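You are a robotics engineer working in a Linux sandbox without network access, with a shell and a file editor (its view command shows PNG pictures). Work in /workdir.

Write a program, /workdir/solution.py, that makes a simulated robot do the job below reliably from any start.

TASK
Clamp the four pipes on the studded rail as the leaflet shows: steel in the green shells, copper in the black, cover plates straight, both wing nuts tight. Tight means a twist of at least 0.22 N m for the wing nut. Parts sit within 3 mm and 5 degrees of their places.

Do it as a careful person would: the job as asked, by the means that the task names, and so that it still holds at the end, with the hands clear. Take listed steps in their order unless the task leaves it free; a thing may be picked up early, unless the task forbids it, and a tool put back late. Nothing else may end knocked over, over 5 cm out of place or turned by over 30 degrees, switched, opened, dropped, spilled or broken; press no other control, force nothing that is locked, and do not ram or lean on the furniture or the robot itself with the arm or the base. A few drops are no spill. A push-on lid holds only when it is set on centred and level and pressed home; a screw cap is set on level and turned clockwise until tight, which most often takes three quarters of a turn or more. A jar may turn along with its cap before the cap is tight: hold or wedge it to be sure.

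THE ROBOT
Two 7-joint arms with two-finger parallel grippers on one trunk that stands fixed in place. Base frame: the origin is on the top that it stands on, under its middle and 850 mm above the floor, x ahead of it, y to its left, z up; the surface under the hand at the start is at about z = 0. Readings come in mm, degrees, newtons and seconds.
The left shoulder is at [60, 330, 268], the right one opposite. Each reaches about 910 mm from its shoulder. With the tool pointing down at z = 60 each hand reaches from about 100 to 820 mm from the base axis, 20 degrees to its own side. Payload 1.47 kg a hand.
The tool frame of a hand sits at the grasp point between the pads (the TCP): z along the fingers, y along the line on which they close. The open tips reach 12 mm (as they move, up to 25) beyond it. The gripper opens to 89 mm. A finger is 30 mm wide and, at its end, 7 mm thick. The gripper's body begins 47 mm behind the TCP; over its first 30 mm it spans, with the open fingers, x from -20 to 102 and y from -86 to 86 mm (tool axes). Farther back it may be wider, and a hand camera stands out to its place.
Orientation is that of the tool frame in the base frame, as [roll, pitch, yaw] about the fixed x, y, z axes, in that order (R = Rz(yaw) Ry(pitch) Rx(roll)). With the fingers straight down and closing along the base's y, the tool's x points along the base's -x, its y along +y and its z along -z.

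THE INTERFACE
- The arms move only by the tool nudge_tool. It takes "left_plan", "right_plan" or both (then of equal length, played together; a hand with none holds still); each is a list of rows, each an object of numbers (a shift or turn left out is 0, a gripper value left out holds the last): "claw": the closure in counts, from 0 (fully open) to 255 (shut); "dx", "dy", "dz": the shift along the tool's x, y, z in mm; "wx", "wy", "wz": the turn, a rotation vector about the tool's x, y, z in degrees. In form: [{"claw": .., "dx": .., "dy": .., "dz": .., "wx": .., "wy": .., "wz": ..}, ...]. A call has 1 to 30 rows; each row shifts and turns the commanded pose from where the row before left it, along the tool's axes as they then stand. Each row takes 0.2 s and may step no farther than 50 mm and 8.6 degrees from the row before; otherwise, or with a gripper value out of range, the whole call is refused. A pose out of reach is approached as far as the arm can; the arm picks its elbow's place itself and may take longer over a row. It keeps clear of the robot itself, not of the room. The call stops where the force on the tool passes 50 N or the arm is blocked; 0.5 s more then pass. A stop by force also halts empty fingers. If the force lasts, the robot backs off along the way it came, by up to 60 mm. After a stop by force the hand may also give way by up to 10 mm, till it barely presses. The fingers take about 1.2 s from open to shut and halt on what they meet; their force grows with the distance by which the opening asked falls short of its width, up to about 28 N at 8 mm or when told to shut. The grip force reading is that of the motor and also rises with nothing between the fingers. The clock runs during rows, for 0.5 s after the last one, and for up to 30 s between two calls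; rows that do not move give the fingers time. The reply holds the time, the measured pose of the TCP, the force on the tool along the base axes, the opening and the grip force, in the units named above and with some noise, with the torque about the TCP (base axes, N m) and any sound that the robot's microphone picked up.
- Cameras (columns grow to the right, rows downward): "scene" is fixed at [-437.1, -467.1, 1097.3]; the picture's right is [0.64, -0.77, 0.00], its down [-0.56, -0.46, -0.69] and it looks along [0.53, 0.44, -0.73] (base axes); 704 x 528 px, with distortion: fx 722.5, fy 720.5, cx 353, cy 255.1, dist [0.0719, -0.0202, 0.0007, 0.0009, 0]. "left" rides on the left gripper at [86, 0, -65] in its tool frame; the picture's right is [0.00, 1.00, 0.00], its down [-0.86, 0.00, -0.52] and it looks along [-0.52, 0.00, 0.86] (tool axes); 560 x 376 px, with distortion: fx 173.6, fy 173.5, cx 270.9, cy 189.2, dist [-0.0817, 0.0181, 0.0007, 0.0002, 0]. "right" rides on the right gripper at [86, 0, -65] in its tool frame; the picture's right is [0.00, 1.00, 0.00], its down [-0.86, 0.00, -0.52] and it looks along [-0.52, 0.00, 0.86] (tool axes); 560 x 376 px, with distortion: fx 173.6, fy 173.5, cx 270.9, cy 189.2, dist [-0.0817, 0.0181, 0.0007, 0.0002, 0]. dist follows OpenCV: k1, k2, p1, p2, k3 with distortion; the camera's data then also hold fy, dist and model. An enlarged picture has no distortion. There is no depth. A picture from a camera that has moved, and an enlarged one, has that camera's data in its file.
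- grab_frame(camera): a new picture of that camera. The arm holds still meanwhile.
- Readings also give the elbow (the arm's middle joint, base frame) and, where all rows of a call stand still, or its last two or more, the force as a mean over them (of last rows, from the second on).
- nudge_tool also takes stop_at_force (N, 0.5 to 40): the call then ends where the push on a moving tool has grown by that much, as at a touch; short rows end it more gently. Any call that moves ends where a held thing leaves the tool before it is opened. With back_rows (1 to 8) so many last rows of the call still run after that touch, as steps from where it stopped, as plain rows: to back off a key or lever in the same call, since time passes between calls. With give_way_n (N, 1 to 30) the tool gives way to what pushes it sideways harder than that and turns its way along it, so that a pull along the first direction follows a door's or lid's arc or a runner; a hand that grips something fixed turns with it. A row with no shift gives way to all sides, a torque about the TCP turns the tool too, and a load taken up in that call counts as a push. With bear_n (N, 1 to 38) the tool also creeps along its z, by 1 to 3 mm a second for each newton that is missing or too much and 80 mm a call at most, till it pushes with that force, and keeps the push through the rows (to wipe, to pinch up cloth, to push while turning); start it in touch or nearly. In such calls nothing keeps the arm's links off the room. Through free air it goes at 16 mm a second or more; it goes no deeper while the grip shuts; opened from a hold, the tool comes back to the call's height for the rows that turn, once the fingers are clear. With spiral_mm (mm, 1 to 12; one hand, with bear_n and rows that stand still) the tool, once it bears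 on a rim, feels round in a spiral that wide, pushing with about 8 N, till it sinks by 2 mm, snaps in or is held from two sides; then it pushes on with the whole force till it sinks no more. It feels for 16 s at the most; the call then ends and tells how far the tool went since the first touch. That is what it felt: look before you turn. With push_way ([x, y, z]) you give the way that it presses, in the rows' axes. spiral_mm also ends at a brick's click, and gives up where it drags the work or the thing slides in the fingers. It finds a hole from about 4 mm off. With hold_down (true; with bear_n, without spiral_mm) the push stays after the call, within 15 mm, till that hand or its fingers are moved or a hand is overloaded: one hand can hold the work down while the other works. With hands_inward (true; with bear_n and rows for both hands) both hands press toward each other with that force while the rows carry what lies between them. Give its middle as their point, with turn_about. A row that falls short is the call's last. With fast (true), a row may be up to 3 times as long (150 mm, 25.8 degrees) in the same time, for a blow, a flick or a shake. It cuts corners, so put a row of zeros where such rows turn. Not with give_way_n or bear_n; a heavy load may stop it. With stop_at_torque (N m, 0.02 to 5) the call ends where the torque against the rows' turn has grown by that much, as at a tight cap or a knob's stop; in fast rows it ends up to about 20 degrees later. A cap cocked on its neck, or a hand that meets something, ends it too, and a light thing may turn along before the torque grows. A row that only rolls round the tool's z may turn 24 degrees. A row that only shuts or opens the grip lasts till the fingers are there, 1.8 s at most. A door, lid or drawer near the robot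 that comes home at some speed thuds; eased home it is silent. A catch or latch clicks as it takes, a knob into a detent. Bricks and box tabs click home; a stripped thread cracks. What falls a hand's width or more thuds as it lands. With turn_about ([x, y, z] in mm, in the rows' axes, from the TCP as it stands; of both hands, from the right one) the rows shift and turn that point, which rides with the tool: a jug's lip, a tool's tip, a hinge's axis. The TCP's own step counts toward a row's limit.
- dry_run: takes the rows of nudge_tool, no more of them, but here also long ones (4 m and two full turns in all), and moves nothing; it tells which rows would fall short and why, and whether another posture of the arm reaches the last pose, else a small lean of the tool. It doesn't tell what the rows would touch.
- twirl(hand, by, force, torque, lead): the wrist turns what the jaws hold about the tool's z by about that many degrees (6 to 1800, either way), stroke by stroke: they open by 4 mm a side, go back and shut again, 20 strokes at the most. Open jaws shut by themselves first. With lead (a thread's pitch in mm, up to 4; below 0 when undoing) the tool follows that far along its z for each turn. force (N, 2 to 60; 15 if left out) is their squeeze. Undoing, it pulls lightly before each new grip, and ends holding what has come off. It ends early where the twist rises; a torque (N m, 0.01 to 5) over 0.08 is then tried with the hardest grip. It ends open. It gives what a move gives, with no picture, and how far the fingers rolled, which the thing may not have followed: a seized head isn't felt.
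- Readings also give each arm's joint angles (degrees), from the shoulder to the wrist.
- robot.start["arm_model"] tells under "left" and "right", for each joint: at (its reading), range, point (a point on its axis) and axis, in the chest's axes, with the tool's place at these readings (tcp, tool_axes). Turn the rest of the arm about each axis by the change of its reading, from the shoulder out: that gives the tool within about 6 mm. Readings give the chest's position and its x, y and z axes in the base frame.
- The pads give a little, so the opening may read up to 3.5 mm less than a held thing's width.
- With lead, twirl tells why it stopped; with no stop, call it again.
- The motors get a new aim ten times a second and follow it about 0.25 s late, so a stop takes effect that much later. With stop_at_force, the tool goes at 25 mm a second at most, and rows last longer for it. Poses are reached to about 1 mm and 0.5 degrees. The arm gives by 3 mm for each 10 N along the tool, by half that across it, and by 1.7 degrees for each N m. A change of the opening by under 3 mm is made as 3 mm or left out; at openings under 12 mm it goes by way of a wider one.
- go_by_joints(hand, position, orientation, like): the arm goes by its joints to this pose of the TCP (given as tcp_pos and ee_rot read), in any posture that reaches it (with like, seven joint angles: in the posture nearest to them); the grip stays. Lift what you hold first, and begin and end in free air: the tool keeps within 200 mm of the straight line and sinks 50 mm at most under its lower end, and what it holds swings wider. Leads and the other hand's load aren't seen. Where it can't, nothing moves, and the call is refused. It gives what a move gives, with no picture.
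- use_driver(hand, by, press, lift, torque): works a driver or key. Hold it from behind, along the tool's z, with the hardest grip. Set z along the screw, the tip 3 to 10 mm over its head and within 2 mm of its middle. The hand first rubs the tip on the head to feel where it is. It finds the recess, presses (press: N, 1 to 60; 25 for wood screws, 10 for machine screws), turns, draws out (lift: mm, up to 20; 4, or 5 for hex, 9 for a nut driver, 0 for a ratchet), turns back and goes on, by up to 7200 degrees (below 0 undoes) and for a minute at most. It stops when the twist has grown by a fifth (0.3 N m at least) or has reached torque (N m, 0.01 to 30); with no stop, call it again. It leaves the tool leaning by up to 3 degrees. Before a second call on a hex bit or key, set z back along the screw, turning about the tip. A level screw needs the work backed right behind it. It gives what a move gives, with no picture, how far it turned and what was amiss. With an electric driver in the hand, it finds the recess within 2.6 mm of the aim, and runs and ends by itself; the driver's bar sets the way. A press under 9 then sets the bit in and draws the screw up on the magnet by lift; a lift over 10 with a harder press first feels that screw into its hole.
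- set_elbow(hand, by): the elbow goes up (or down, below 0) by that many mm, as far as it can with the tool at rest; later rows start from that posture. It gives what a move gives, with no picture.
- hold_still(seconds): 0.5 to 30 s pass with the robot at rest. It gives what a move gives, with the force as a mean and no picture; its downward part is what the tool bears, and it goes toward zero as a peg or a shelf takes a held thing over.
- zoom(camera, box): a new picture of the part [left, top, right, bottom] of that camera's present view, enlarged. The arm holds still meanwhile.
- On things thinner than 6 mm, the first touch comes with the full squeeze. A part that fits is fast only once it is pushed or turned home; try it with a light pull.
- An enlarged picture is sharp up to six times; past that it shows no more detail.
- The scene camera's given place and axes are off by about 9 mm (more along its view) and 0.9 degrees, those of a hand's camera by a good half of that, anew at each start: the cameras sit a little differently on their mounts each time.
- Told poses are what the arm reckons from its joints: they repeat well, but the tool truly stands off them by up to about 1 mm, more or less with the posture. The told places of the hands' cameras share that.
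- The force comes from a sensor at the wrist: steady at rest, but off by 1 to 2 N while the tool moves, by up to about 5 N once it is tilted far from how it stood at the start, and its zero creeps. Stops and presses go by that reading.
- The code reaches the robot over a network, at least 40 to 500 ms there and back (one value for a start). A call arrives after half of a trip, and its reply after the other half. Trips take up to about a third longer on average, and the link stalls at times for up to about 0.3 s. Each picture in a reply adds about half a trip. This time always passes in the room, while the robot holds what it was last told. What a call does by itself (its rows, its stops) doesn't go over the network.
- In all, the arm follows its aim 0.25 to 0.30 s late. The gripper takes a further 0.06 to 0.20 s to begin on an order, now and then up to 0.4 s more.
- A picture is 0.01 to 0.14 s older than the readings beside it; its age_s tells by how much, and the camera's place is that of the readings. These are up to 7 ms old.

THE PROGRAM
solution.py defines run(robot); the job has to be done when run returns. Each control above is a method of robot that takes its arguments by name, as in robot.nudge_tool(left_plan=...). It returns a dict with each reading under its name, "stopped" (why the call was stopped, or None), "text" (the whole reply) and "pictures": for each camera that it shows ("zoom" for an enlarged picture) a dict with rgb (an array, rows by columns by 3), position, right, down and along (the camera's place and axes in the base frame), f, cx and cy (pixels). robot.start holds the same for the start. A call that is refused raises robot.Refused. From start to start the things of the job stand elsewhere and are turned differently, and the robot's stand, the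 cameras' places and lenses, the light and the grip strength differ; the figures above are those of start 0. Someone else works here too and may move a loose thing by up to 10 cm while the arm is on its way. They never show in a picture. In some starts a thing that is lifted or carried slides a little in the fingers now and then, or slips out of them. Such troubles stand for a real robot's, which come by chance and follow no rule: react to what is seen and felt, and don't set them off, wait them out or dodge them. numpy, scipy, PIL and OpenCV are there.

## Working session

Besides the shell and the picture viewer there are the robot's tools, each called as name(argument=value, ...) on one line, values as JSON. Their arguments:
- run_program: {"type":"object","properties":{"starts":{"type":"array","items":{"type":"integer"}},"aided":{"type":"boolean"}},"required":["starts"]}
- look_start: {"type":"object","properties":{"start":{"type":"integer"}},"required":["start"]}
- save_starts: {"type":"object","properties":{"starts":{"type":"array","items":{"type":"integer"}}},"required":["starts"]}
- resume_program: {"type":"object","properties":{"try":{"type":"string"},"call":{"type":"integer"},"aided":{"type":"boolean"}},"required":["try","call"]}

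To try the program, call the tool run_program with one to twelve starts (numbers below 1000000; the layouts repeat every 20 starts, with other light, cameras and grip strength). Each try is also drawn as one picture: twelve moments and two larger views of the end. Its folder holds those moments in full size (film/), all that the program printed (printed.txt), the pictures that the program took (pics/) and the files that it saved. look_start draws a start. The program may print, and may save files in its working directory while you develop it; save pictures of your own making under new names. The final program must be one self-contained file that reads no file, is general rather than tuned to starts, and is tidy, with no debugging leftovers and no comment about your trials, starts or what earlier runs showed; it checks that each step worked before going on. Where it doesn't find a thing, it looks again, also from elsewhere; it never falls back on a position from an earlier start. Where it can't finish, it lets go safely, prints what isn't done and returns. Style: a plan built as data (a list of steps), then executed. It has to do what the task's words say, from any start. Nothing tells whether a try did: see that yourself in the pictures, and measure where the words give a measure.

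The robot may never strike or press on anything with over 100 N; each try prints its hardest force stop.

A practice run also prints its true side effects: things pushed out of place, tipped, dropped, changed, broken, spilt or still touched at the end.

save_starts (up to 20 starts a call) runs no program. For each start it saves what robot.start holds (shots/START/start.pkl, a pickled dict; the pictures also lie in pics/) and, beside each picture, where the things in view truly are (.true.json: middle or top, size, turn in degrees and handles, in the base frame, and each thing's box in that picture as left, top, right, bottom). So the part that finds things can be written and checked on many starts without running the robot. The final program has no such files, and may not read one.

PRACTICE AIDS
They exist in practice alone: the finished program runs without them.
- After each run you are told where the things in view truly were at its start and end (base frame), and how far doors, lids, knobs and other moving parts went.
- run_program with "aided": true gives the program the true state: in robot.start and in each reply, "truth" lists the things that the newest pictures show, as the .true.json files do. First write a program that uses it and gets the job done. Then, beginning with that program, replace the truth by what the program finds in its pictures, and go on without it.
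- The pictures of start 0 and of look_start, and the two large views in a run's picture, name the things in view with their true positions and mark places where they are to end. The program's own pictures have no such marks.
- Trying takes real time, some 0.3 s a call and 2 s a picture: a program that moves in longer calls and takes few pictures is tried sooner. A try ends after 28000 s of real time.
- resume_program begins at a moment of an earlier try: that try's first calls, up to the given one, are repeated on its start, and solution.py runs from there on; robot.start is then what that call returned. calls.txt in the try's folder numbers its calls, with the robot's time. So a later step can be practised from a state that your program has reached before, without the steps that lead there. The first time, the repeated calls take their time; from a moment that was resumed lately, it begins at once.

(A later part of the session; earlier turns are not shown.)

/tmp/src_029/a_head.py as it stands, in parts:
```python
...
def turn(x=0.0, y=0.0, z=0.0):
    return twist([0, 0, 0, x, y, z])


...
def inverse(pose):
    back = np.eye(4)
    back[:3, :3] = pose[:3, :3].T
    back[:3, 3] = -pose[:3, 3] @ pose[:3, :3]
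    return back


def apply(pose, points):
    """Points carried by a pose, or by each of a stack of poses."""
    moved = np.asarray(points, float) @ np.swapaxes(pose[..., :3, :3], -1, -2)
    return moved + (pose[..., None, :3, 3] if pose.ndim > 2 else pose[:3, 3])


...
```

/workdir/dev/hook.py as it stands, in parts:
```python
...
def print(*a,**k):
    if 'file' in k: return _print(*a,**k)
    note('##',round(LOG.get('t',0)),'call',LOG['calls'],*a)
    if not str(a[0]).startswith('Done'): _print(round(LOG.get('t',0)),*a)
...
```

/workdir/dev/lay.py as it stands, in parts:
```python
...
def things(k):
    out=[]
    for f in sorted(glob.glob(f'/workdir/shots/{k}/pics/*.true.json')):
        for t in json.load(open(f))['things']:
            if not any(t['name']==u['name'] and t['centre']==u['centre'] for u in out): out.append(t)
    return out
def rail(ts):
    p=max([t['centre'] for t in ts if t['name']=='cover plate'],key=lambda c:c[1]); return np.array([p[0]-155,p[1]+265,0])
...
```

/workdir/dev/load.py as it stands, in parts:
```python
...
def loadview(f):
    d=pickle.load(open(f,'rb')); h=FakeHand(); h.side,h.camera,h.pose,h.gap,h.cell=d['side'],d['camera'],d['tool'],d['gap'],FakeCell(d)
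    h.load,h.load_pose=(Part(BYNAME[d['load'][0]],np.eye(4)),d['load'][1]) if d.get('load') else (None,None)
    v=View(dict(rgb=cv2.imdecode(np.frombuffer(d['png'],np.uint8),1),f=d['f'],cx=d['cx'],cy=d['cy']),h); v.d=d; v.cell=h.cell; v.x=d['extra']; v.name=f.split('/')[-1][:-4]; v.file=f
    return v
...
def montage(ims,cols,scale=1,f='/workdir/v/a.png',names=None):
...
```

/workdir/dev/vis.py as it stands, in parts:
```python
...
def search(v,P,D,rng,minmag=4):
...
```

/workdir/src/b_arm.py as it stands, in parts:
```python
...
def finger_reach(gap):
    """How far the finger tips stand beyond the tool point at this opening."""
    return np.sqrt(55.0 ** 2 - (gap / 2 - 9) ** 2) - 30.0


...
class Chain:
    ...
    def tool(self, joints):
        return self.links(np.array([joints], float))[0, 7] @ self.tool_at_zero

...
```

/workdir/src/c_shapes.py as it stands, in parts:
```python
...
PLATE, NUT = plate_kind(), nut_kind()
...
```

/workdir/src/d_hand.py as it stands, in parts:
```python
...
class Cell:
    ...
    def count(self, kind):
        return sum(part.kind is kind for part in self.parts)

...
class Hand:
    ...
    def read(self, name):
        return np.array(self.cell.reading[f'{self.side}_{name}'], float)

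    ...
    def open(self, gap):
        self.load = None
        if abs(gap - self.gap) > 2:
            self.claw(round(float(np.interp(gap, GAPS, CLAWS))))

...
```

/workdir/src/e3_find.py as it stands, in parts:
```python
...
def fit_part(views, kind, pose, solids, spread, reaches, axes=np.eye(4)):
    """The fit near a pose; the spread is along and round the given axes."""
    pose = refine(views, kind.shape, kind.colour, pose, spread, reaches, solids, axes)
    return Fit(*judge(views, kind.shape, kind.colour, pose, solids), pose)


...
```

```bash
cd /workdir; for s in 121 125 127; do echo == $s; grep -n -B9 "slipped" runs/032_start$s/log.txt | cut -c1-220; done
```

```text
== 121
195-  in hand 88 [0.1 2.4 0.2] [-0.1  0.3 -0.1] gap 10.1 err [-0.8  0.6 -0.1] (yaw 0.0 tilt 90)
196-    move 360 {'stop_at_force': 3} [  0.1   0.2 -12.4] turn 0 gap 10 F [-0.1 -0.4  0.6] T [0.04 0.01 0.02] 2.4s stopped in row 8 (right hand): the force on the tool changed by as muc
197-  release at [  71.6 -295.5   20. ] [-0.1 -0.4  0.6]
198-  identify ['v089_remeasure-r-wing'] [  74. -295.   20.] -> [  72.5 -295.2   20. ] yaw 0.3 up [-0.  1.  0.] q 0.47 err [0.  0.3 0. ] (yaw 0.0 tilt 90)
199- take 363 wing nut [  72.5 -295.2   20. ] right stage w 40.8 o 57 at [-0.  -7.3 11.5] lean 0 -> 64 goal [  74.3 -295.2   24.9] tip 26
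200-  identify ['v090_remeasure-r-wing'] [  73. -295.   20.] -> [  72.7 -294.8   20. ] yaw 0.3 up [-0.  1.  0.] q 0.51 err [0.2 0.8 0. ] (yaw 0.0 tilt 90)
201-  gap 40.5 force [ 0.3 -0.2  0.1] [ 0.   0.  -0.1  0.   0.1  0. ]
202-  in hand 91 [ 0.1  2.1 -0.1] [-0.4  0.1 -0.9] gap 40.5 err [-0.1 -0.2  0. ] (yaw 0.0 tilt 90)
203-    move 372 {} [-33.4 -34.8  -8.1] turn -122 gap 14 F [0.  0.2 0.7] T [-0.06 -0.02  0.03] 4.3s stopped (right hand): the held thing left the tool; the commanded pose
204:## 637 call 372 wing nut tight on the left stud: the wing nut slipped out of the fingers
== 125
186-  on rail v085_measuremounted-r-cover [-0.3  0.3  0.  -0.   0.   0.1] q 0.80 err [-1.3  0.1  0.3] (yaw 90.0 tilt 0)
187-## 614 call 321 Done: cover plate on the right stud
188- take 321 wing nut [ 186.4 -389.6   20. ] right stage w 40.8 o 57 at [-0.  -7.3 11.5] lean 0 -> 64 goal [  28.6 -385.1   24.9] tip 26
189-  identify ['v086_remeasure-r-wing'] [ 186. -390.   20.] -> [ 184.1 -390.4   20. ] yaw -176.1 up [0. 1. 0.] q 0.76 err [-0.5  0.1  0. ] (yaw -175.0 tilt 90)
190-  gap 40.3 force [-0.1 -0.2  0.6] [ 0.3  0.   0.3 -0.  -0.   0. ]
191-  in hand 87 [-0.1  1.   0. ] [-0.   0.1 -0.6] gap 40.3 err [-0.5  0.1  0. ] (yaw -174.0 tilt 90)
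192-REFUSED go_by_joints was refused: it found no way there; nothing moved {'hand': 'right', 'position': [323.2378063813883, -284.6685461910999, 87.3658932269131], 'orientation': [-179.99999999999997, -64.00017178350328,
193-  in hand 88 [-0.1  1.1 -0.1] [ 0.2  0.2 -0.7] gap 40.3 err [-0.3  0.7 -0.5] (yaw -104.0 tilt 26)
194-    move 338 {'stop_at_force': 3} [ -0.2  -0.1 -14.5] turn 0 gap 29 F [ 0.2  0.3 -0.1] T [0.01 0.04 0.06] 2.6s stopped in row 8 (right hand): the held thing left the tool; the comma
195:## 647 call 338 wing nut tight on the left stud: the wing nut slipped out of the fingers
== 127
235-  in hand 99 [0.  0.7 0. ] [-1.  -0.   1.5] gap 41.2 err [ 0.3 -1.3 -0.5] (yaw -135.0 tilt 90)
236-    move 456 {'stop_at_force': 3} [  0.3  -0.7 -12.1] turn -0 gap 41 F [-0.7 -0.3  1. ] T [-0.05 -0.11 -0.1 ] 2.2s stopped in row 8 (right hand): the force on the tool changed by as muc
237-  release at [ -16.1 -250.5   19.9] [-0.7 -0.3  1. ]
238-  identify ['v100_remeasure-r-wing'] [ -16. -250.   20.] -> [ -17.9 -252.2   20. ] yaw -134.7 up [0. 1. 0.] q 0.40 err [ 0.3 -0.7  0. ] (yaw -135.0 tilt 90)
239- take 460 wing nut [ -17.9 -252.2   20. ] right stage w 40.8 o 57 at [-0.  -7.3 11.5] lean 0 -> 64 goal [ -15.9 -249.9   24.9] tip 26
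240-  identify ['v101_remeasure-r-wing'] [ -18. -252.   20.] -> [ -18.8 -251.2   20. ] yaw -135.8 up [0. 1. 0.] q 0.70 err [-0.6  0.4  0. ] (yaw -135.0 tilt 90)
241-  gap 40.5 force [-0.8 -0.4  0.1] [ 0.   0.  -0.   0.  -0.2 -0. ]
242-  in hand 102 [-0.   1.4  0. ] [-0.7  0.1 -0.1] gap 40.5 err [-0.7  0.3 -0. ] (yaw -135.0 tilt 90)
243-    move 472 {} [-0.7  0.  44.4] turn 0 gap 9 F [-0.6 -0.2 -0.3] T [ 0.05 -0.09 -0.01] 1.4s stopped in row 3 (right hand): the held thing left the tool; the comma
244:## 808 call 472 wing nut tight on the right stud: the wing nut slipped out of the fingers
```

```bash
cd /workdir; grep -n "rail\|camera\|move\|Done" runs/032_start123/log.txt | head -70 | cut -c1-200; tail -5 runs/032_start123/log.txt | cut -c1-200; ls runs/032_start123 | grep -v "^v[0-9]\|^s[0-9]"
```

```text
1:  camera right [ 5.6  0.7 10.5 -0.   0.2  0.6]
2:  camera left [ 3.5 -5.7 -6.4  0.2  0.   0.3]
3:  rail ['v006_findrail-r', 'v007_findrail-r'] [234.3 148.   -2.3] 1.2 q 0.45
4:  rail ['v006_findrail-r', 'v007_findrail-r'] [234.3 148.   -2.3] 1.2 q 0.45
26:    move 57 {'bear_n': 4} [ -0.1   0.2 -12.7] turn -0 gap 30 F [0.9 0.1 0.6] T [0.   0.02 0.01] 3.2s 
27:    move 58 {'bear_n': 4} [  0.2   0.2 -30.5] turn 0 gap 30 F [0.7 0.2 0.6] T [0.   0.05 0.01] 6.6s 
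28:    move 59 {'bear_n': 4} [  0.1   0.2 -31.9] turn -0 gap 30 F [0.8 0.2 0.3] T [-0.01  0.08  0.  ] 6.7s 
29:    move 60 {'bear_n': 4} [ 0.1  0.2 -9.1] turn 0 gap 30 F [0.8 1.1 2.9] T [ 0.    0.14 -0.03] 2.8s 
31:  rail ['v031_measuremounted-l-green'] [233.8 149.4  -0. ] 0.6 q 0.34
32:  on rail v031_measuremounted-l-green [ 0.8 -0.3  0.  -0.   0.   0.7] q 0.55 err [-0.1 -0.4 -0. ] (yaw 91.0 tilt 0)
33:## 100 call 64 Done: green shell, grooves up, on the left stud
39:    move 81 {'bear_n': 4} [  0.    0.7 -17.2] turn -0 gap 30 F [-0.4  0.8  0.5] T [0.07 0.07 0.01] 3.2s 
40:    move 82 {'bear_n': 4} [ -0.6  -0.1 -43.8] turn 0 gap 30 F [ 0.4 -0.2 -0.2] T [0.02 0.09 0.  ] 6.7s 
41:    move 83 {'bear_n': 4} [ -0.3   0.6 -22. ] turn 0 gap 30 F [-0.7 -1.3  3.6] T [-0.05 -0.14 -0.03] 4.6s 
43:  rail ['v035_measuremounted-r-green'] [235.7 148.7  -0. ] 1.6 q 0.26
44:  on rail v035_measuremounted-r-green [-1.6 -0.2 -0.   0.   0.  -1.1] q 0.42 err [ 0.9 -2.   0. ] (yaw 91.0 tilt 0)
45:## 146 call 87 Done: green shell, grooves up, on the right stud
50:REFUSED go_by_joints was refused: it found no way there; nothing moved {'hand': 'left', 'position': [596.6390529360616, 305.3562050409523, 575.1414719367099], 'orientation': [92.55569695728025, 36.
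51:REFUSED go_by_joints was refused: it found no way there; nothing moved {'hand': 'left', 'position': [596.6390529360616, 305.3562050409523, 575.1414719367099], 'orientation': [92.55569695728025, 36.
52:REFUSED go_by_joints was refused: it found no way there; nothing moved {'hand': 'left', 'position': [392.1283889289497, 60.663437573489546, 603.0837642162033], 'orientation': [128.01276754912715, -
53:REFUSED go_by_joints was refused: it found no way there; nothing moved {'hand': 'left', 'position': [513.9127821320959, 130.46100529734997, 673.2142636035126], 'orientation': [91.61635072011818, -1
55:    move 114 {'bear_n': 6} [  0.9   0.  -10. ] turn 0 gap 25 F [-0.4  1.   3.8] T [-0.02  0.02 -0.03] 3.3s 
57:  rail ['v037_measuremounted-l-steel'] [235.2 149.9  -0. ] 0.7 q 0.36
58:  on rail v037_measuremounted-l-steel [-3.3  0.6  0.  -0.  -0.   0.2] q 1.44 err [-0.3 -0.1  0.1] (yaw 91.0 tilt 0)
60:    move 123 {'stop_at_force': 3} [ 0.2 -0.6 -0.5] turn 0 gap 25 F [-0.3  0.3  0.7] T [-0.03  0.01 -0.02] 1.3s stopped in row 2 (left hand): the force on the tool changed by as much
62:  rail ['v038_measuremounted-l-steel'] [234.9 150.5  -0. ] 1.0 q 0.37
63:  on rail v038_measuremounted-l-steel [-2.1  0.4  0.  -0.   0.  -0.3] q 1.35 err [0.8 0.7 0.4] (yaw 90.0 tilt 0)
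64:  rail ['v039_findrail-r', 'v040_findrail-r'] [234.6 147.9  -3.3] 1.0 q 0.37
65:  rail ['v039_findrail-r', 'v040_findrail-r'] [234.6 147.9  -3.3] 1.0 q 0.37
66:## 216 call 132 Done: far steel pipe
72:    move 145 {'bear_n': 6} [ -0.3  -0.4 -12. ] turn 0 gap 25 F [-0.3  0.4  4.4] T [-0.03 -0.13 -0.04] 3.2s 
74:  rail ['v042_measuremounted-l-steel'] [235.4 150.7  -0. ] 0.6 q 0.39
75:  on rail v042_measuremounted-l-steel [ 3.3 -1.3  0.   0.   0.   0.9] q 1.64 err [-0.9 -0.9  0.1] (yaw -89.0 tilt 0)
77:    move 155 {'stop_at_force': 3} [ 0.   0.2 -0.2] turn 0 gap 25 F [-1.3 -0.5 -0.4] T [ 0.09 -0.1  -0.05] 1.0s stopped in row 2 (left hand): the force on the tool changed by as much
79:  rail ['v043_measuremounted-l-steel'] [235.4 150.8  -0. ] 0.7 q 0.40
80:  on rail v043_measuremounted-l-steel [ 3.3 -1.6  0.  -0.   0.   0.9] q 1.64 err [-0.3 -0.6  0.2] (yaw -90.0 tilt 1)
81:  rail ['v044_findrail-r', 'v045_findrail-r'] [235.8 148.4  -2.8] 0.3 q 0.27
82:  rail ['v044_findrail-r', 'v045_findrail-r'] [234.7 148.1  -3.7] 0.9 q 0.35
83:## 272 call 165 Done: near steel pipe
89:    move 181 {'bear_n': 4} [ 0.5  0.7 -6.5] turn 0 gap 30 F [0.4 1.6 2.9] T [0.12 0.05 0.  ] 3.3s 
90:    move 182 {'bear_n': 5, 'spiral_mm': 4} [ -0.7   1.4 -59.4] turn 1 gap 30 F [0.4 0.  1.8] T [0.04 0.05 0.  ] 8.0s stopped in row 2 (left hand): it sank and bears again, or is held from
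92:  rail ['v049_measuremounted-l-green'] [234.7 149.5   0. ] 0.8 q 0.42
93:  on rail v049_measuremounted-l-green [ 0.1  0.2 -0.   0.  -0.  -0.1] q 0.66 err [-1.1 -0.2  0.1] (yaw -89.0 tilt 180)
94:## 314 call 186 Done: green shell, grooves down, on the left stud
103:    move 204 {'bear_n': 4} [-0.7  1.2 -6.8] turn 0 gap 30 F [ 0.  -0.3  0.3] T [ 0.04 -0.02 -0.01] 3.2s 
104:    move 205 {'bear_n': 5, 'spiral_mm': 4} [ -1.8   3.5 -58.1] turn 2 gap 30 F [-0.8  4.9 10.8] T [0.16 0.11 0.14] 22.8s 
106:  rail ['v054_measuremounted-l-green'] [235.  151.5  -0. ] 1.9 q 0.18
107:  on rail v054_measuremounted-l-green [-0.4  1.  -0.   0.  -0.   2.7] q 0.50 err [ 4.4 -0.9  0.1] (yaw 89.0 tilt 180)
108:    move 210 {'stop_at_force': 5} [ -0.4  -0.3 -27.1] turn 0 gap 38 F [-0.6  0.2  1.4] T [0.04 0.01 0.02] 2.5s stopped in row 8 (left hand): the force on the tool changed by as much
111:  on rail v055_remeasure-r-green [ 0.7  0.9  0.  -0.  -0.  -0.3] q 0.18 err [ 3.7 -0.   0.1] (yaw 89.0 tilt 180)
  identify ['v289_examine-r-green'] [-132. -116.   20.] -> [ -90.9 -103.    21. ] yaw -0.8 up [-0.  0. -1.] q 0.21 err [ -89.6  -46.  -104. ] (yaw 89.0 tilt 0)
  identify ['v291_examine-r-green'] [-171.    7.   20.] -> [-129.7    7.4   21. ] yaw 178.9 up [-0.  0. -1.] q 0.23 err [-130.4  -59.6 -104. ] (yaw 89.0 tilt 0)
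  identify ['v301_examine-r-green'] [-141.    7.   20.] -> [-100.7   -6.6   21. ] yaw 179.3 up [-0.  0. -1.] q 0.21 err [ -99.5   50.5 -104. ] (yaw 89.0 tilt 0)
## 1282 call 810 green shell, grooves down, on the right stud: no green shell is to be found
## 1282 call 810 Stopped: every attempt failed. Not done: green shell, grooves down, on the right stud; black shell, grooves up, on the left stud; black shell, grooves up, on the right stud; far coppe
calls.txt
film
film.png
log.txt
moves.txt
pics
printed.txt
solution.py
```

```bash
cd /workdir; cat dev/truth.py dev/lay.py | head -60; cat > /tmp/st.py <<'E'
exec(open('/workdir/dev/load.py').read())
import re
for run in sorted(glob.glob('/workdir/runs/03[2]_*'))+sorted(glob.glob('/workdir/runs/029_*')):
    if not os.path.exists(run+'/log.txt'): continue
    L=open(run+'/log.txt').read()
    m=re.search(r"rail \['v\d+_findrail.*\] \[(.*)\] (\S+) q",L)
    if not m: continue
    est=np.array(m[1].split(),float)
    vs=sorted(glob.glob(run+'/v*findrail*')); d=pickle.load(open(vs[0],'rb'))
    ts=d['truth']; ts=ts['things'] if isinstance(ts,dict) else ts
    r=[t for t in ts if 'rail' in t['name']]
    print(run[-8:],est,m[2],[(t['centre'],t['yaw']) for t in r],'spirals',L.count('spiral_mm'),'left finals',L.count('left FINAL'))
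E
python3 /tmp/st.py
```

```text
KINDS={'green clamp shell':GREEN,'black clamp shell':BLACK,'steel pipe':STEEL,'copper pipe':COPPER,'cover plate':PLATE,'wing nut':NUT}
def truth_rail(ts):
    p=max([t['centre'] for t in ts if t['name']=='cover plate'],key=lambda c:c[1]); return shift(p[0]-155,p[1]+265,0)
def truth_part(t,rail,sign=1):
    k=KINDS[t['name']]; c=np.array(t['centre'],float); rel=c-rail[:3,3]
    if k in (GREEN,BLACK,PLATE):
        R=turn(z=t['yaw']+90)
        if t['tilt']>170: R=R@turn(x=180)
        elif t['tilt']>2:
            R=(turn(y=-t['tilt']) if rel[0]<-90 else turn(x=t['tilt']))@R
        if t['tilt'] in (0,180): c[2]=t['foot_top_z'][0]+k.shape.half[2]
    elif k is NUT:
        roll=np.degrees(np.arcsin((np.ptp(t['foot_top_z'])-16)/41))*1.07 if t['tilt']>45 else 0
        R=turn(z=t['yaw'])@turn(y=roll*(1 if np.sin(np.radians(t['yaw']))<0 else -1))@turn(x=sign*t['tilt'])
    else: R=turn(z=t['yaw']); c[2]=20+k.shape.half[2]
    return Part(k,shift(*c)@R)
import json,glob,numpy as np
def things(k):
    out=[]
    for f in sorted(glob.glob(f'/workdir/shots/{k}/pics/*.true.json')):
        for t in json.load(open(f))['things']:
            if not any(t['name']==u['name'] and t['centre']==u['centre'] for u in out): out.append(t)
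    return out
def rail(ts):
    p=max([t['centre'] for t in ts if t['name']=='cover plate'],key=lambda c:c[1]); return np.array([p[0]-155,p[1]+265,0])
if __name__=='__main__':
  for k in range(20):
    ts=things(k); r=rail(ts)
    print(k,len(ts),r[:2],' '.join('%s(%d,%d,%d|%d,%d|%d..%d)'%(t['name'][0],*(np.array(t['centre'])-r),t['yaw'],t['tilt'],*t['foot_top_z']) for t in ts if t['name'][0] in 'gbw' and t['tilt']!=180))
start120 [235.2 249.5  -2. ] 0.0 [] spirals 0 left finals 7
start121 [235.2 149.4   0.9] 0.1 [] spirals 1 left finals 9
start122 [234.8 250.3  -0.8] 0.1 [] spirals 0 left finals 10
start123 [234.3 148.   -2.3] 1.2 [] spirals 2 left finals 6
start124 [234.6 149.4   2.3] 0.1 [] spirals 0 left finals 9
start125 [284.4 100.4   0.3] -0.1 [] spirals 1 left finals 9
start126 [284.  200.4  -0.4] 0.2 [] spirals 0 left finals 7
start127 [284.8  50.5  -1.4] -0.2 [] spirals 0 left finals 11
```

```bash
cd /workdir; grep -h "slipped" runs/*/log.txt | sed 's/.*: the//' | sort | uniq -c; grep -l slipped runs/*/log.txt; echo; echo "takes by grip:"; cat runs/03[0-2]_*/log.txt runs/029_*/log.txt | grep "^ take" | sed 's/ take [0-9]* \([a-z]* [a-z]*\) .*\] \(left\|right\) \(FINAL\|stage\) w \([0-9.]*\).*/\1 \3 \4/' | sort | uniq -c; grep -h "in hand" runs/032*/log.txt | awk '{print}' | wc -l
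```

```text
      1  black shell slipped out of the fingers
      1  copper pipe slipped out of the fingers
      1  cover plate slipped out of the fingers
      3  green shell slipped out of the fingers
      7  wing nut slipped out of the fingers
runs/018_start52/log.txt
runs/022_start52/log.txt
runs/022_start54/log.txt
runs/029_start100/log.txt
runs/029_start107/log.txt
runs/029_start116/log.txt
runs/029_start118/log.txt
runs/032_start120/log.txt
runs/032_start121/log.txt
runs/032_start124/log.txt
runs/032_start125/log.txt
runs/032_start127/log.txt

takes by grip:
     13 black shell FINAL 30.0
     18 black shell FINAL 68.0
      1 black shell stage 14.5
     14 copper pipe FINAL 18.0
     15 cover plate FINAL 30.0
     10 cover plate FINAL 66.0
     32 green shell FINAL 30.0
      7 green shell FINAL 82.0
     16 steel pipe FINAL 25.0
     10 wing nut FINAL 3.8
     33 wing nut stage 10.5
      5 wing nut stage 20.9
     41 wing nut stage 40.8
265
```

```bash
cd /workdir; for s in 120 121 122 124 125 126 127; do echo == $s; grep "take.*wing\|rake.*wing\|^##.*wing" runs/032_start$s/log.txt | sed 's/  */ /g; s/wing nut//g' | cut -c1-150 | uniq | head -24; done
```

```text
== 120
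## 940 call 540 Stopped: every attempt failed. Not done: cover plate on the right stud;  tight on the left stud;  tight on the right stud.
== 121
 take 328  [ 132.5 -435.8 10. ] right stage w 10.5 o 26 at [10.7 6.4 -5.2] lean 9 -> 15 goal [ -15.6 -250. 20. ] tip 90
 take 346  [ 248.5 -285.8 20. ] right stage w 10.5 o 26 at [ 0. 3.1 -5.2] lean 0 -> 0 goal [ 74.3 -295.2 20. ] tip 90
 take 363  [ 72.5 -295.2 20. ] right stage w 40.8 o 57 at [-0. -7.3 11.5] lean 0 -> 64 goal [ 74.3 -295.2 24.9] tip 26
## 637 call 372  tight on the left stud: the  slipped out of the fingers
 take 375  [ -15.8 -247.1 20. ] right stage w 40.8 o 57 at [-0. -7.3 11.5] lean 0 -> 64 goal [ 59.3 -295.1 24.9] tip 26
 take 392  [ 64. -298.5 22.5] left FINAL w 3.8 o 20 at [0. 0. 0.8] lean 0 -> 0 goal [ -0.6 62.5 196.3] tip 0
## 847 call 480 Done:  tight on the left stud
 take 480  [ -19.8 -344.1 19. ] left stage w 40.8 o 57 at [-0. 0.1 12.6] lean 0 -> 30 goal [ -15.6 -250. 20. ] tip 90
 take 496  [ -14.8 -247.3 20. ] left stage w 40.8 o 57 at [-0. -7.3 11.5] lean 0 -> 64 goal [ 29.3 -310.1 24.9] tip 26
 take 515  [ 24.2 -311.4 22.5] left FINAL w 3.8 o 20 at [0. 0. 0.8] lean 0 -> 0 goal [ 0.6 -62.5 196.3] tip 0
## 1110 call 607 Done:  tight on the right stud
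== 122
 take 340  [ 229.5 -433.9 10. ] right stage w 10.5 o 18 at [ 0. 3.1 -5.2] lean 24 -> 0 goal [ 28. -310.2 20. ] tip 90
 take 356  [ 29.4 -311.5 20. ] left stage w 40.8 o 57 at [-0. -7.3 11.5] lean 0 -> 64 goal [ 27.6 -385.2 24.9] tip 26
 take 375  [ 32.7 -385.6 22.5] left FINAL w 3.8 o 20 at [0. 0. 0.8] lean 0 -> 0 goal [ -0.1 62.5 196.3] tip 0
## 834 call 459 Done:  tight on the left stud
 take 459  [ 253.1 -300. 20. ] right stage w 10.5 o 18 at [ 0. 3.1 -5.2] lean 0 -> 0 goal [ 28. -310.2 20. ] tip 90
 take 476  [ 29.8 -309.8 20. ] right stage w 40.8 o 57 at [-0. -7.3 11.5] lean 0 -> 64 goal [ 27.6 -385.2 24.9] tip 26
 take 495  [ 34.4 -386.1 22.5] left FINAL w 3.8 o 20 at [0. 0. 0.8] lean 0 -> 0 goal [ 0.1 -62.5 196.3] tip 0
## 1062 call 579 Done:  tight on the right stud
== 124
## 920 call 487 Stopped: every attempt failed. Not done: cover plate on the right stud;  tight on the left stud;  tight on the right stud.
== 125
 take 321  [ 186.4 -389.6 20. ] right stage w 40.8 o 57 at [-0. -7.3 11.5] lean 0 -> 64 goal [ 28.6 -385.1 24.9] tip 26
## 647 call 338  tight on the left stud: the  slipped out of the fingers
 take 438  [ 245. -237.8 20. ] right stage w 40.8 o 49 at [ 0. 3.7 -7. ] lean 45 -> 19 goal [ 28.6 -385.1 24.9] tip 26
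 take 464  [ 34.8 -385.4 22.5] left FINAL w 3.8 o 20 at [0. 0. 0.8] lean 0 -> 0 goal [ 0.1 62.5 196.3] tip 0
## 1024 call 549 Done:  tight on the left stud
## 1024 call 549  tight on the right stud: no  can be taken
## 1036 call 553  tight on the right stud: no  can be taken
## 1050 call 557  tight on the right stud: no  can be taken
## 1068 call 562  tight on the right stud: no  can be taken
## 1086 call 567  tight on the right stud: no  can be taken
## 1100 call 571  tight on the right stud: no  can be taken
## 1114 call 575  tight on the right stud: no  can be taken
## 1131 call 580  tight on the right stud: no  can be taken
## 1149 call 585  tight on the right stud: no  can be taken
## 1167 call 590  tight on the right stud: no  can be taken
## 1184 call 595  tight on the right stud: no  can be taken
## 1200 call 600  tight on the right stud: no  can be taken
## 1217 call 605  tight on the right stud: no  can be taken
## 1233 call 610  tight on the right stud: no  can be taken
## 1233 call 610 Stopped: every attempt failed. Not done:  tight on the right stud.
== 126
 take 335  [ 255.7 -415.3 20. ] right stage w 40.8 o 57 at [-0. -7.3 11.5] lean 0 -> 64 goal [ 0. -280. 24.9] tip 26
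 take 355  [ 5.4 -280. 22.5] right FINAL w 3.8 o 20 at [0. 0. 0.8] lean 0 -> 0 goal [ -0.1 63. 196.3] tip 0
## 901 call 441 Done:  tight on the left stud
 take 441  [ 266.6 -355.4 20. ] right stage w 10.5 o 26 at [ 0. 3.1 -5.2] lean 0 -> 0 goal [ 0. -280. 20.] tip 90
 take 460  [ -4.7 -280.5 20. ] right stage w 40.8 o 57 at [-0. -7.3 11.5] lean 0 -> 64 goal [ 0. -280. 24.9] tip 26
 take 477  [ 4.9 -279.5 22.5] right FINAL w 3.8 o 20 at [0. 0. 0.8] lean 0 -> 0 goal [ 0.4 -62. 196.3] tip 0
## 1167 call 564 Done:  tight on the right stud
== 127
 take 338  [ 36.2 -265.2 20. ] right stage w 40.8 o 57 at [-0. -7.3 11.5] lean 0 -> 64 goal [ -15.9 -249.9 24.9] tip 26
 take 355  [ -11.7 -254.5 22.5] left FINAL w 3.8 o 20 at [0. 0. 0.8] lean 0 -> 0 goal [ -0.1 62.5 196.3] tip 0
## 759 call 441 Done:  tight on the left stud
 take 441  [ 220.2 -227.4 20. ] right stage w 40.8 o 57 at [ 0. 8.7 11. ] lean 60 -> 60 goal [ -15.9 -249.9 20. ] tip 90
 take 460  [ -17.9 -252.2 20. ] right stage w 40.8 o 57 at [-0. -7.3 11.5] lean 0 -> 64 goal [ -15.9 -249.9 24.9] tip 26
## 808 call 472  tight on the right stud: the  slipped out of the fingers
 take 477  [ -25.3 -243.9 19. ] left stage w 40.8 o 57 at [-0. 0.1 12.6] lean 0 -> 30 goal [ -15.9 -249.9 20. ] tip 90
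 take 496  [ -16.7 -247.4 20. ] right stage w 40.8 o 57 at [-0. -7.3 11.5] lean 0 -> 64 goal [ -15.9 -249.9 24.9] tip 26
 take 527  [ -12.8 -254. 22.5] left FINAL w 3.8 o 20 at [0. 0. 0.8] lean 0 -> 0 goal [ 0.1 -62.5 196.3] tip 0
## 1072 call 614 Done:  tight on the right stud
```

```bash
cd /workdir; cat > /tmp/a.py <<'E'
exec(open('/workdir/dev/load.py').read())
fs=[glob.glob('/workdir/runs/032_start%d/v%03d*'%a)[0] for a in ((121,91),(125,87),(125,88),(127,102),(127,103),(121,92))]
vs=[loadview(f) for f in fs]
montage([v.rgb for v in vs],3,0.85,names=[f[-40:] for f in fs])
E
python3 /tmp/a.py; grep -B6 "slipped" runs/032_start120/log.txt runs/032_start124/log.txt | cut -c19-200
```

```text
log.txt-## 499 call 275 Done: black shell, grooves down, on the right stud
log.txt- take 275 cover plate [ 154.7 -330.    23.6] right FINAL w 30.0 o 46 at [ 0.   0.  -2.4] lean 0 -> 0 goal [ -0.   62.5 183.3] tip 0
log.txt-  identify ['v071_remeasure-r-cover'] [ 155. -330.   24.] -> [ 154.3 -329.9   23.5] yaw -0.1 up [ 0. -0.  1.] q 0.60 err [-0.6 -0.4 -0.5] (yaw -90.0 tilt 0)
log.txt-  gap 30.0 force [-0.5  0.1 -0.1] [ 0.4  0.  -0.5  0.  -0.1  0. ]
log.txt-  in hand 72 [ 0.  -0.2  0.1] [-0.2  0.   0.8] gap 30.0 err [-0.6 -0.3 -0.5] (yaw -90.0 tilt 0)
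log.txt-    move 285 {} [ 20.4  18.3 177.7] turn 0 gap 0 F [4.  3.4 4.3] T [-0.33  0.29  0.07] 2.0s stopped (right hand): the held thing left the tool; the commanded pose
log.txt:## 517 call 285 cover plate on the left stud: the cover plate slipped out of the fingers

log.txt-## 544 call 285 Done: near copper pipe
log.txt- take 285 black shell [  57.5 -386.8   19.3] left FINAL w 68.0 o 84 at [0. 0. 2.] lean 0 -> 0 goal [ -0.1  62.5 173.7] tip 180
log.txt-  identify ['v070_remeasure-l-black'] [  57. -387.   19.] -> [  56.8 -389.8   19.3] yaw -179.7 up [-0. -0. -1.] q 0.74 err [ 0.4 -0.4  0.3] (yaw -90.0 tilt 180)
log.txt-  gap 68.0 force [-0.5 -0.4  0.2] [-0.5  0.   0.1  0.  -0.1  0. ]
log.txt-  in hand 71 [-0.1  0.3  0.1] [-0.6  0.   0.5] gap 68.0 err [ 0.2 -0.4  0.3] (yaw -90.0 tilt 180)
log.txt-    move 294 {} [-0.1 -0.1  0.1] turn 0 gap 24 F [-0.2 -0.4 -0.3] T [ 0.05 -0.04 -0.01] 0.9s stopped (left hand): the held thing left the tool; the commanded pose 
log.txt:## 562 call 294 black shell, grooves down, on the left stud: the black shell slipped out of the fingers
```

View /workdir/v/a.png

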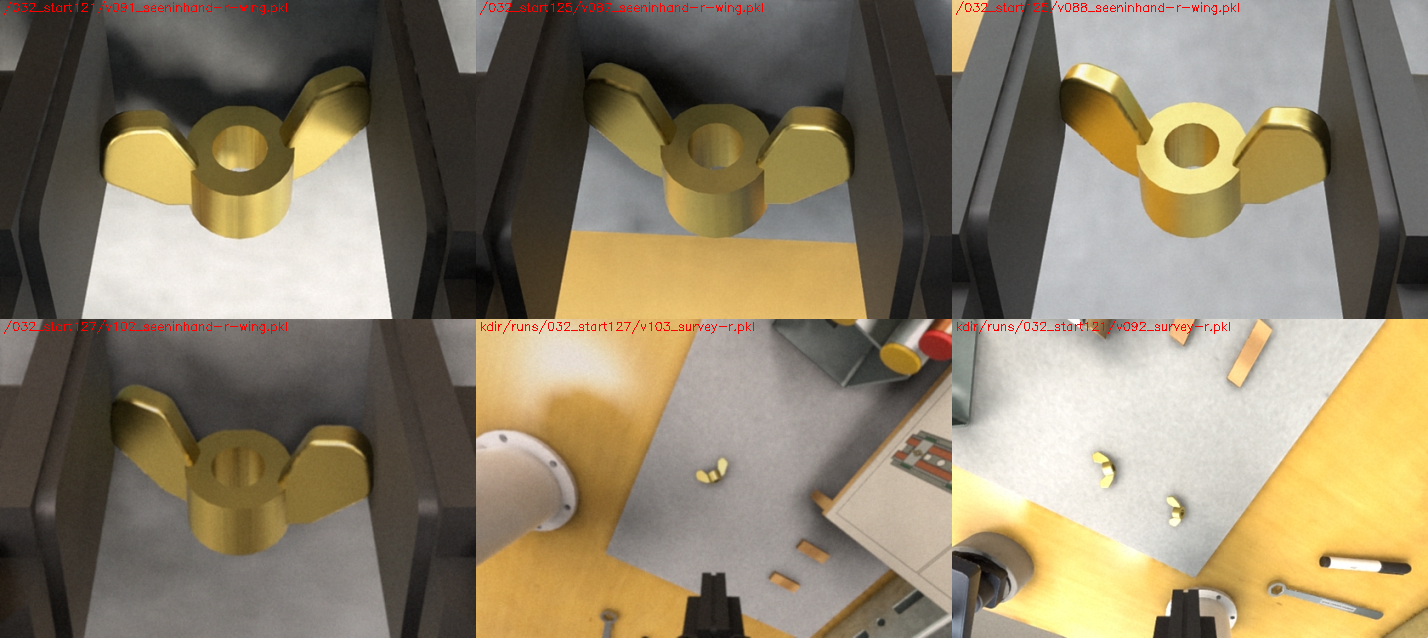

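```bash
cd /workdir; cat > /tmp/a.py <<'E'
exec(open('/workdir/dev/load.py').read())
ims=[];names=[]
for run in sorted(glob.glob('/workdir/runs/032_*')):
    for f in sorted(glob.glob(run+'/v*seeninhand*wing*')):
        v=loadview(f)
        if v.gap<35: continue
        P=v.tool@v.hand.load_pose
        fits=[fit_part([v],NUT,P@turn(z=r),[],[3,0.5,2,8,8,5],[4,3,2,1.2,0.8,0.6],v.tool) for r in (0,15,-15,25,-25)]
        b=max(fits,key=lambda f:f.evidence); L=inverse(v.tool)@b.pose
        ends=apply(L,[(20.4,0,2.35),(-20.4,0,2.35)]); 
        n='%s %s roll %.0f d %.1f %.1f x %.1f %.1f q%.2f'%(run[-3:],v.name[:4],np.degrees(np.arcsin(L[2,0])),*(finger_reach(v.gap)-ends[:,2]),*ends[:,0],b.quality); print(n,v.gap)
        ims.append(v.rgb); names.append(n)
montage(ims[:20],5,0.5,names=names)
E
python3 /tmp/a.py
```

```text
121 v091 roll -15 d 13.0 2.5 x -10.0 -9.7 q0.77 40.5
121 v095 roll -16 d 13.7 2.5 x -9.4 -9.2 q0.67 40.5
121 v096 roll -18 d 14.2 1.9 x -8.9 -9.6 q0.72 40.5
121 v102 roll -0 d 5.5 5.2 x 9.1 9.3 q0.68 41.2
121 v103 roll -0 d 5.5 5.2 x 8.9 9.1 q0.38 41.2
121 v106 roll -16 d 12.8 1.7 x -8.3 -8.6 q0.75 40.5
121 v107 roll -17 d 13.4 1.6 x -8.2 -8.8 q0.75 40.5
122 v094 roll 17 d 1.9 13.6 x -8.9 -8.4 q0.67 40.9
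122 v095 roll 16 d 1.9 13.2 x -8.8 -8.9 q0.68 40.9
122 v105 roll 17 d 1.5 13.4 x -9.3 -9.1 q0.77 40.3
122 v106 roll 17 d 1.4 13.5 x -9.2 -9.1 q0.70 40.3
125 v087 roll 17 d 1.4 13.6 x -9.5 -7.5 q0.71 40.3
125 v088 roll 17 d 1.8 13.9 x -8.9 -7.7 q0.76 40.3
125 v160 roll -13 d 9.4 0.4 x -5.0 -14.4 q0.65 40.7
125 v161 roll -12 d 7.8 -0.5 x -7.0 -14.6 q0.80 40.7
126 v087 roll -19 d 14.6 1.4 x -7.8 -9.2 q0.61 40.6
126 v088 roll -16 d 13.3 2.1 x -8.9 -8.9 q0.65 40.6
126 v098 roll -16 d 12.9 1.7 x -10.2 -9.8 q0.78 40.6
126 v099 roll -16 d 13.3 1.8 x -9.9 -9.7 q0.65 40.6
127 v091 roll 1 d 7.3 8.2 x -8.8 -7.7 q0.52 41.2
127 v092 roll 3 d 5.7 7.9 x -10.3 -8.3 q0.74 41.2
127 v098 roll 0 d 2.6 2.8 x -12.4 -13.1 q0.64 41.2
127 v099 roll -5 d 4.2 0.7 x -10.4 -15.3 q0.76 41.2
127 v102 roll 17 d 0.9 13.0 x -10.2 -9.1 q0.64 40.5
127 v106 roll -1 d 6.2 5.2 x 9.1 9.3 q0.73 41.2
127 v107 roll -1 d 6.0 5.1 x 8.9 9.3 q0.47 41.2
127 v110 roll -16 d 12.7 1.4 x -9.4 -9.8 q0.70 40.5
127 v111 roll -19 d 13.5 0.3 x -8.7 -8.7 q0.64 40.5
```

View /workdir/v/a.png

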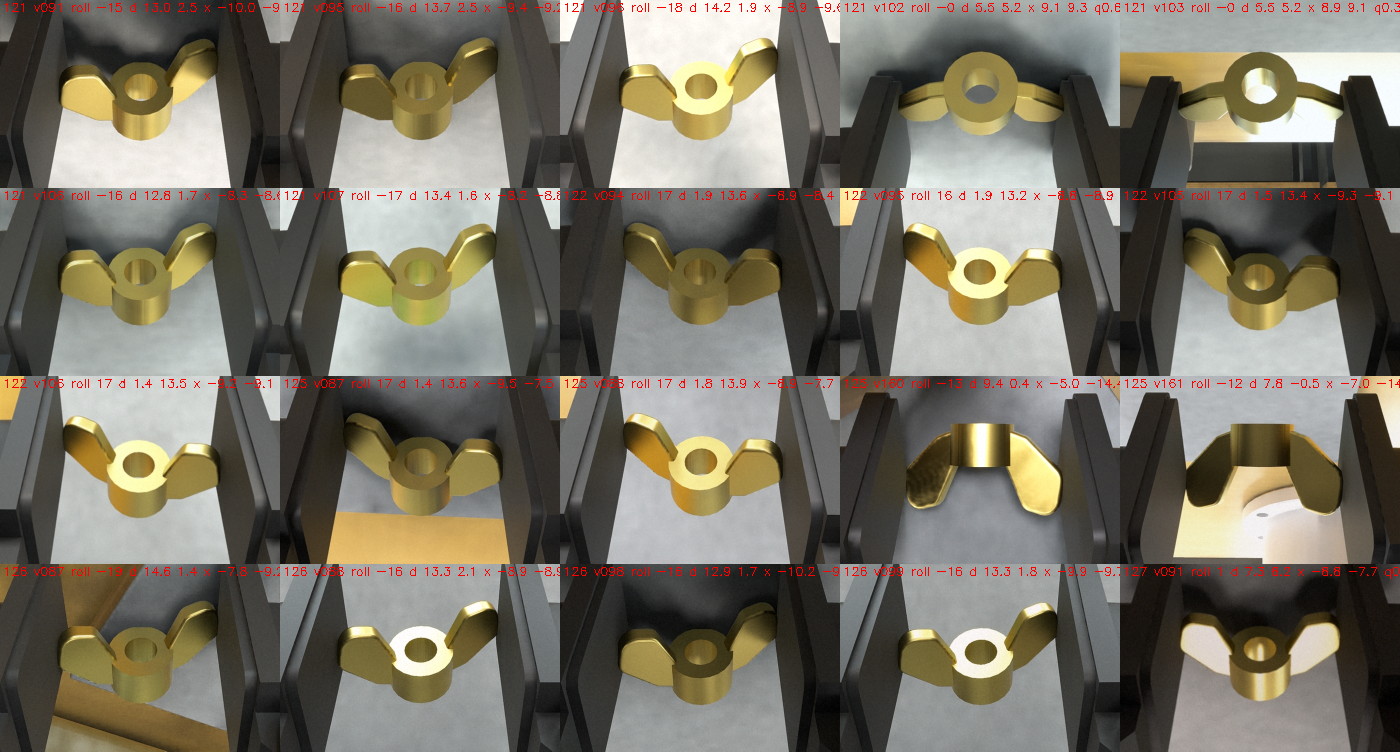

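```bash
cd /workdir; cat > /tmp/a.py <<'E'
exec(open('/workdir/dev/load.py').read())
for run in sorted(glob.glob('/workdir/runs/032_*')):
    fs=sorted(glob.glob(run+'/v*'))
    for i,f in enumerate(fs):
        if 'seeninhand' in f and 'wing' in f and 'remeasure' in fs[i-1]:
            v=loadview(f)
            if v.gap<35: continue
            out=[]
            for g in (fs[i-2],fs[i-1],f):
                d=pickle.load(open(g,'rb')); ts=d['truth']; ts=ts['things'] if isinstance(ts,dict) else ts
                P=v.tool@v.hand.load_pose
                ts=[t for t in ts if t['name']=='wing nut']
                if not ts: out.append(None); continue
                t=min(ts,key=lambda t:np.linalg.norm(np.array(t['centre'])-P[:3,3])); out.append((g.split('/')[-1][:12],t['centre'],t['foot_top_z']))
            print(run[-3:],*out)
E
python3 /tmp/a.py
```

```text
121 ('v089_remeasu', [308.0, -146.0, 20.0], [6.0, 34.0]) ('v090_remeasu', [308.0, -146.0, 20.0], [6.0, 34.0]) ('v091_seeninh', [308.0, -145.0, 20.0], [6.0, 34.0])
121 ('v093_examine', [220.0, -98.0, 20.0], [6.0, 34.0]) ('v094_remeasu', [220.0, -98.0, 20.0], [6.0, 34.0]) ('v095_seeninh', [220.0, -98.0, 20.0], [6.0, 34.0])
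121 ('v100_seeninh', [215.0, -195.0, 19.0], [7.0, 31.0]) ('v101_remeasu', [215.0, -195.0, 19.0], [7.0, 31.0]) ('v102_seeninh', [215.0, -195.0, 19.0], [7.0, 31.0])
121 ('v104_remeasu', [221.0, -98.0, 20.0], [6.0, 34.0]) ('v105_remeasu', [221.0, -98.0, 20.0], [6.0, 34.0]) ('v106_seeninh', [221.0, -98.0, 20.0], [6.0, 34.0])
122 ('v092_remeasu', [264.0, -61.0, 20.0], [6.0, 34.0]) ('v093_remeasu', [264.0, -61.0, 20.0], [6.0, 34.0]) ('v094_seeninh', [263.0, -61.0, 20.0], [7.0, 33.0])
122 ('v103_remeasu', [265.0, -60.0, 20.0], [6.0, 34.0]) ('v104_remeasu', [265.0, -60.0, 20.0], [6.0, 34.0]) ('v105_seeninh', [264.0, -59.0, 20.0], [6.0, 34.0])
125 ('v085_measure', [469.0, -290.0, 20.0], [6.0, 34.0]) ('v086_remeasu', [469.0, -290.0, 20.0], [6.0, 34.0]) ('v087_seeninh', [469.0, -290.0, 20.0], [6.0, 34.0])
125 ('v158_examine', [528.0, -137.0, 20.0], [6.0, 34.0]) ('v159_remeasu', [528.0, -137.0, 20.0], [6.0, 34.0]) ('v160_seeninh', [528.0, -137.0, 20.0], [6.0, 34.0])
126 ('v085_measure', [541.0, -216.0, 20.0], [6.0, 34.0]) ('v086_remeasu', [541.0, -216.0, 20.0], [6.0, 34.0]) ('v087_seeninh', [541.0, -216.0, 20.0], [6.0, 34.0])
126 ('v096_remeasu', [279.0, -81.0, 20.0], [6.0, 34.0]) ('v097_remeasu', [279.0, -81.0, 20.0], [6.0, 34.0]) ('v098_seeninh', [280.0, -81.0, 20.0], [6.0, 34.0])
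127 ('v089_measure', [318.0, -214.0, 20.0], [12.0, 28.0]) ('v090_remeasu', [318.0, -214.0, 20.0], [12.0, 28.0]) ('v091_seeninh', [318.0, -214.0, 20.0], [12.0, 29.0])
127 ('v096_seeninh', [504.0, -176.0, 20.0], [12.0, 28.0]) ('v097_remeasu', [504.0, -176.0, 20.0], [12.0, 28.0]) ('v098_seeninh', [503.0, -176.0, 20.0], [12.0, 28.0])
127 ('v100_remeasu', [266.0, -201.0, 20.0], [6.0, 34.0]) ('v101_remeasu', [266.0, -201.0, 20.0], [6.0, 34.0]) ('v102_seeninh', [266.0, -201.0, 20.0], [6.0, 34.0])
127 ('v104_examine', [258.0, -192.0, 19.0], [7.0, 31.0]) ('v105_remeasu', [258.0, -192.0, 19.0], [7.0, 31.0]) ('v106_seeninh', [258.0, -193.0, 19.0], [6.0, 32.0])
127 ('v108_remeasu', [268.0, -197.0, 20.0], [6.0, 34.0]) ('v109_remeasu', [268.0, -197.0, 20.0], [6.0, 34.0]) ('v110_seeninh', [268.0, -197.0, 20.0], [6.0, 34.0])
```

```bash
cd /workdir; python3 dev/lay.py; python3 - <<'E'
import sys; sys.path.insert(0,'dev'); import lay,numpy as np
for k in (13,16,19):
    ts=lay.things(k); r=lay.rail(ts)
    print(k,r,[(t['name'][0],(np.array(t['centre'])-r).round().tolist(),t['yaw'],t['tilt']) for t in ts if t['name'][0] in 'gbw'])
E
```

```text
0 16 [235. 250.] g(22,-168,21|23,0|12..30) g(-129,-205,9|-2,0|0..18) b(-117,-75,16|-87,15|0..32) b(56,-250,19|-90,0|12..27) w(268,-322,20|8,90|12..28) w(192,-435,10|98,87|-6..26)
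1 16 [235. 150.] g(-118,20,18|-42,14|0..36) g(-45,-250,21|-90,0|12..30) b(56,-180,19|-90,0|12..27) b(77,-245,19|-17,0|12..27) w(250,-286,20|23,90|12..28) w(133,-436,9|-138,80|-8..26)
2 16 [235. 250.] g(-126,-28,17|-91,11|0..34) g(9,-160,21|-63,0|12..30) b(-121,-186,15|-92,14|0..31) b(-92,-130,19|-93,0|12..27) w(230,-435,10|100,86|-6..26) w(253,-301,20|3,90|6..34)
3 16 [235. 150.] g(-114,26,19|-118,14|0..38) g(-114,-253,19|110,14|0..38) b(56,-180,19|-90,0|12..27) b(251,-268,19|-13,0|12..27) w(169,-438,9|146,83|-7..25) w(261,-415,20|60,90|12..28)
4 16 [235. 150.] g(-129,-143,9|-1,0|0..18) g(-31,-208,21|-153,0|12..30) b(57,-158,19|-168,0|12..27) b(56,-250,19|-90,0|12..27) w(259,-421,20|-20,90|12..28) w(153,-380,20|17,90|12..28)
5 16 [285. 100.] g(-110,71,20|-112,15|0..40) g(-45,-250,21|-90,0|12..30) b(-85,-83,19|-13,0|12..27) b(27,-163,19|-159,0|12..27) w(186,-389,20|-175,90|12..28) w(245,-239,20|-33,90|12..28)
6 16 [285. 200.] g(-115,37,19|108,13|0..38) g(-27,-198,21|173,0|12..30) b(56,-180,19|-90,0|12..27) b(138,-433,17|-55,19|0..34) w(256,-416,20|-61,90|6..34) w(267,-356,20|152,90|6..34)
7 16 [285.  50.] g(-116,-154,18|-47,14|0..37) g(-45,-250,21|-90,0|12..30) b(261,-295,19|19,0|12..27) b(-114,-10,17|-77,16|0..34) w(33,-264,20|49,90|12..28) w(219,-226,20|178,90|12..28)
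8 16 [235. 250.] g(-122,-407,9|-179,0|0..18) g(-45,-250,21|-90,0|12..30) b(25,-175,19|77,0|12..27) b(-89,-164,19|-103,0|12..27) w(240,-396,20|-61,90|12..28) w(50,-256,20|-115,90|12..28)
9 16 [285. 100.] g(-118,-98,15|0,29|0..30) g(-84,-225,21|-70,0|12..30) b(34,-163,19|-36,0|12..27) b(237,-239,19|58,0|12..27) w(33,-245,20|18,90|6..34) w(280,-332,20|88,90|6..34)
10 16 [285. 150.] g(-57,-216,21|-14,0|12..30) g(-102,-110,21|30,0|12..30) b(-128,32,7|-177,0|0..15) b(121,-406,19|180,0|12..27) w(-23,-439,8|47,90|-6..22) w(260,-354,20|143,90|12..28)
11 16 [235. 150.] g(-89,-173,21|143,0|12..30) g(-100,-73,21|8,0|12..30) b(56,-180,19|-90,0|12..27) b(148,-420,19|16,0|12..27) w(245,-284,20|-141,90|12..28) w(-120,-301,8|-56,90|0..16)
12 16 [285.  50.] g(-45,-180,21|-90,0|12..30) g(-128,-280,9|177,0|0..18) b(-49,-246,19|-87,0|12..27) b(220,-437,16|-176,15|0..32) w(262,-286,20|-99,90|12..28) w(269,-368,20|116,90|12..28)
13 16 [285. 100.] g(-7,-132,21|85,0|12..30) g(-45,-250,21|-90,0|12..30) b(56,-180,19|-90,0|12..27) b(265,-254,19|11,0|12..27) w(256,-394,20|-117,90|12..28) w(186,-445,7|44,119|-5..19)
14 16 [235. 250.] g(-33,-214,21|-31,0|12..30) g(-121,-164,9|180,0|0..18) b(56,-180,19|-90,0|12..27) b(-113,-31,17|148,19|0..34) w(247,-313,20|-14,90|6..34) w(48,-254,20|144,90|6..34)
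15 16 [285. 100.] g(245,-290,21|-155,0|12..30) g(-45,-250,21|-90,0|12..30) b(-111,-95,18|-111,17|0..36) b(21,-149,19|110,0|12..27) w(198,-436,10|-92,89|-6..25) w(241,-377,20|148,90|12..28)
16 16 [235. 150.] g(35,-163,21|-40,0|12..30) g(-45,-250,21|-90,0|12..30) b(80,-35,19|-1,0|12..27) b(242,-376,19|-37,0|12..27) w(63,-432,9|-166,79|-8..27) w(282,-241,20|-117,90|12..28)
17 16 [285. 150.] g(-58,-143,21|76,0|12..30) g(-122,-73,18|-88,12|0..35) b(264,-415,19|103,0|12..27) b(59,-198,19|-102,0|12..27) w(89,-434,9|-174,82|-7..26) w(50,-155,20|179,90|12..28)
18 16 [285. 100.] g(53,-160,21|-139,0|12..30) g(-45,-250,21|-90,0|12..30) b(-96,38,19|-26,0|12..27) b(240,-434,17|171,16|0..34) w(248,-248,20|18,90|12..28) w(125,-421,20|-127,90|12..28)
19 16 [235. 150.] g(-103,-142,21|-102,0|12..30) g(-88,-238,21|59,0|12..30) b(-86,46,19|-14,0|12..27) b(256,-236,19|108,0|12..27) w(38,-251,20|52,90|12..28) w(275,-307,20|82,90|12..28)
13 [285. 100.   0.] [('g', [-7.0, -132.0, 21.0], 85.0, 0), ('g', [-45.0, -250.0, 21.0], -90.0, 0), ('g', [-45.0, -320.0, 21.0], -90.0, 180), ('g', [-45.0, -390.0, 21.0], -90.0, 180), ('b', [56.0, -180.0, 19.0], -90.0, 0), ('b', [265.0, -254.0, 19.0], 11.0, 0), ('b', [56.0, -320.0, 19.0], -90.0, 180), ('b', [56.0, -390.0, 19.0], -90.0, 180), ('w', [256.0, -394.0, 20.0], -117.0, 90), ('w', [186.0, -445.0, 7.0], 44.0, 119)]
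16 [235. 150.   0.] [('g', [35.0, -163.0, 21.0], -40.0, 0), ('g', [-45.0, -250.0, 21.0], -90.0, 0), ('g', [-45.0, -320.0, 21.0], -90.0, 180), ('g', [-45.0, -390.0, 21.0], -90.0, 180), ('b', [80.0, -35.0, 19.0], -1.0, 0), ('b', [242.0, -376.0, 19.0], -37.0, 0), ('b', [56.0, -320.0, 19.0], -90.0, 180), ('b', [56.0, -390.0, 19.0], -90.0, 180), ('w', [63.0, -432.0, 9.0], -166.0, 79), ('w', [282.0, -241.0, 20.0], -117.0, 90)]
19 [235. 150.   0.] [('g', [-103.0, -142.0, 21.0], -102.0, 0), ('g', [-88.0, -238.0, 21.0], 59.0, 0), ('g', [-45.0, -320.0, 21.0], -90.0, 180), ('g', [-45.0, -390.0, 21.0], -90.0, 180), ('b', [-86.0, 46.0, 19.0], -14.0, 0), ('b', [256.0, -236.0, 19.0], 108.0, 0), ('b', [56.0, -320.0, 19.0], -90.0, 180), ('b', [56.0, -390.0, 19.0], -90.0, 180), ('w', [38.0, -251.0, 20.0], 52.0, 90), ('w', [275.0, -307.0, 20.0], 82.0, 90)]
```

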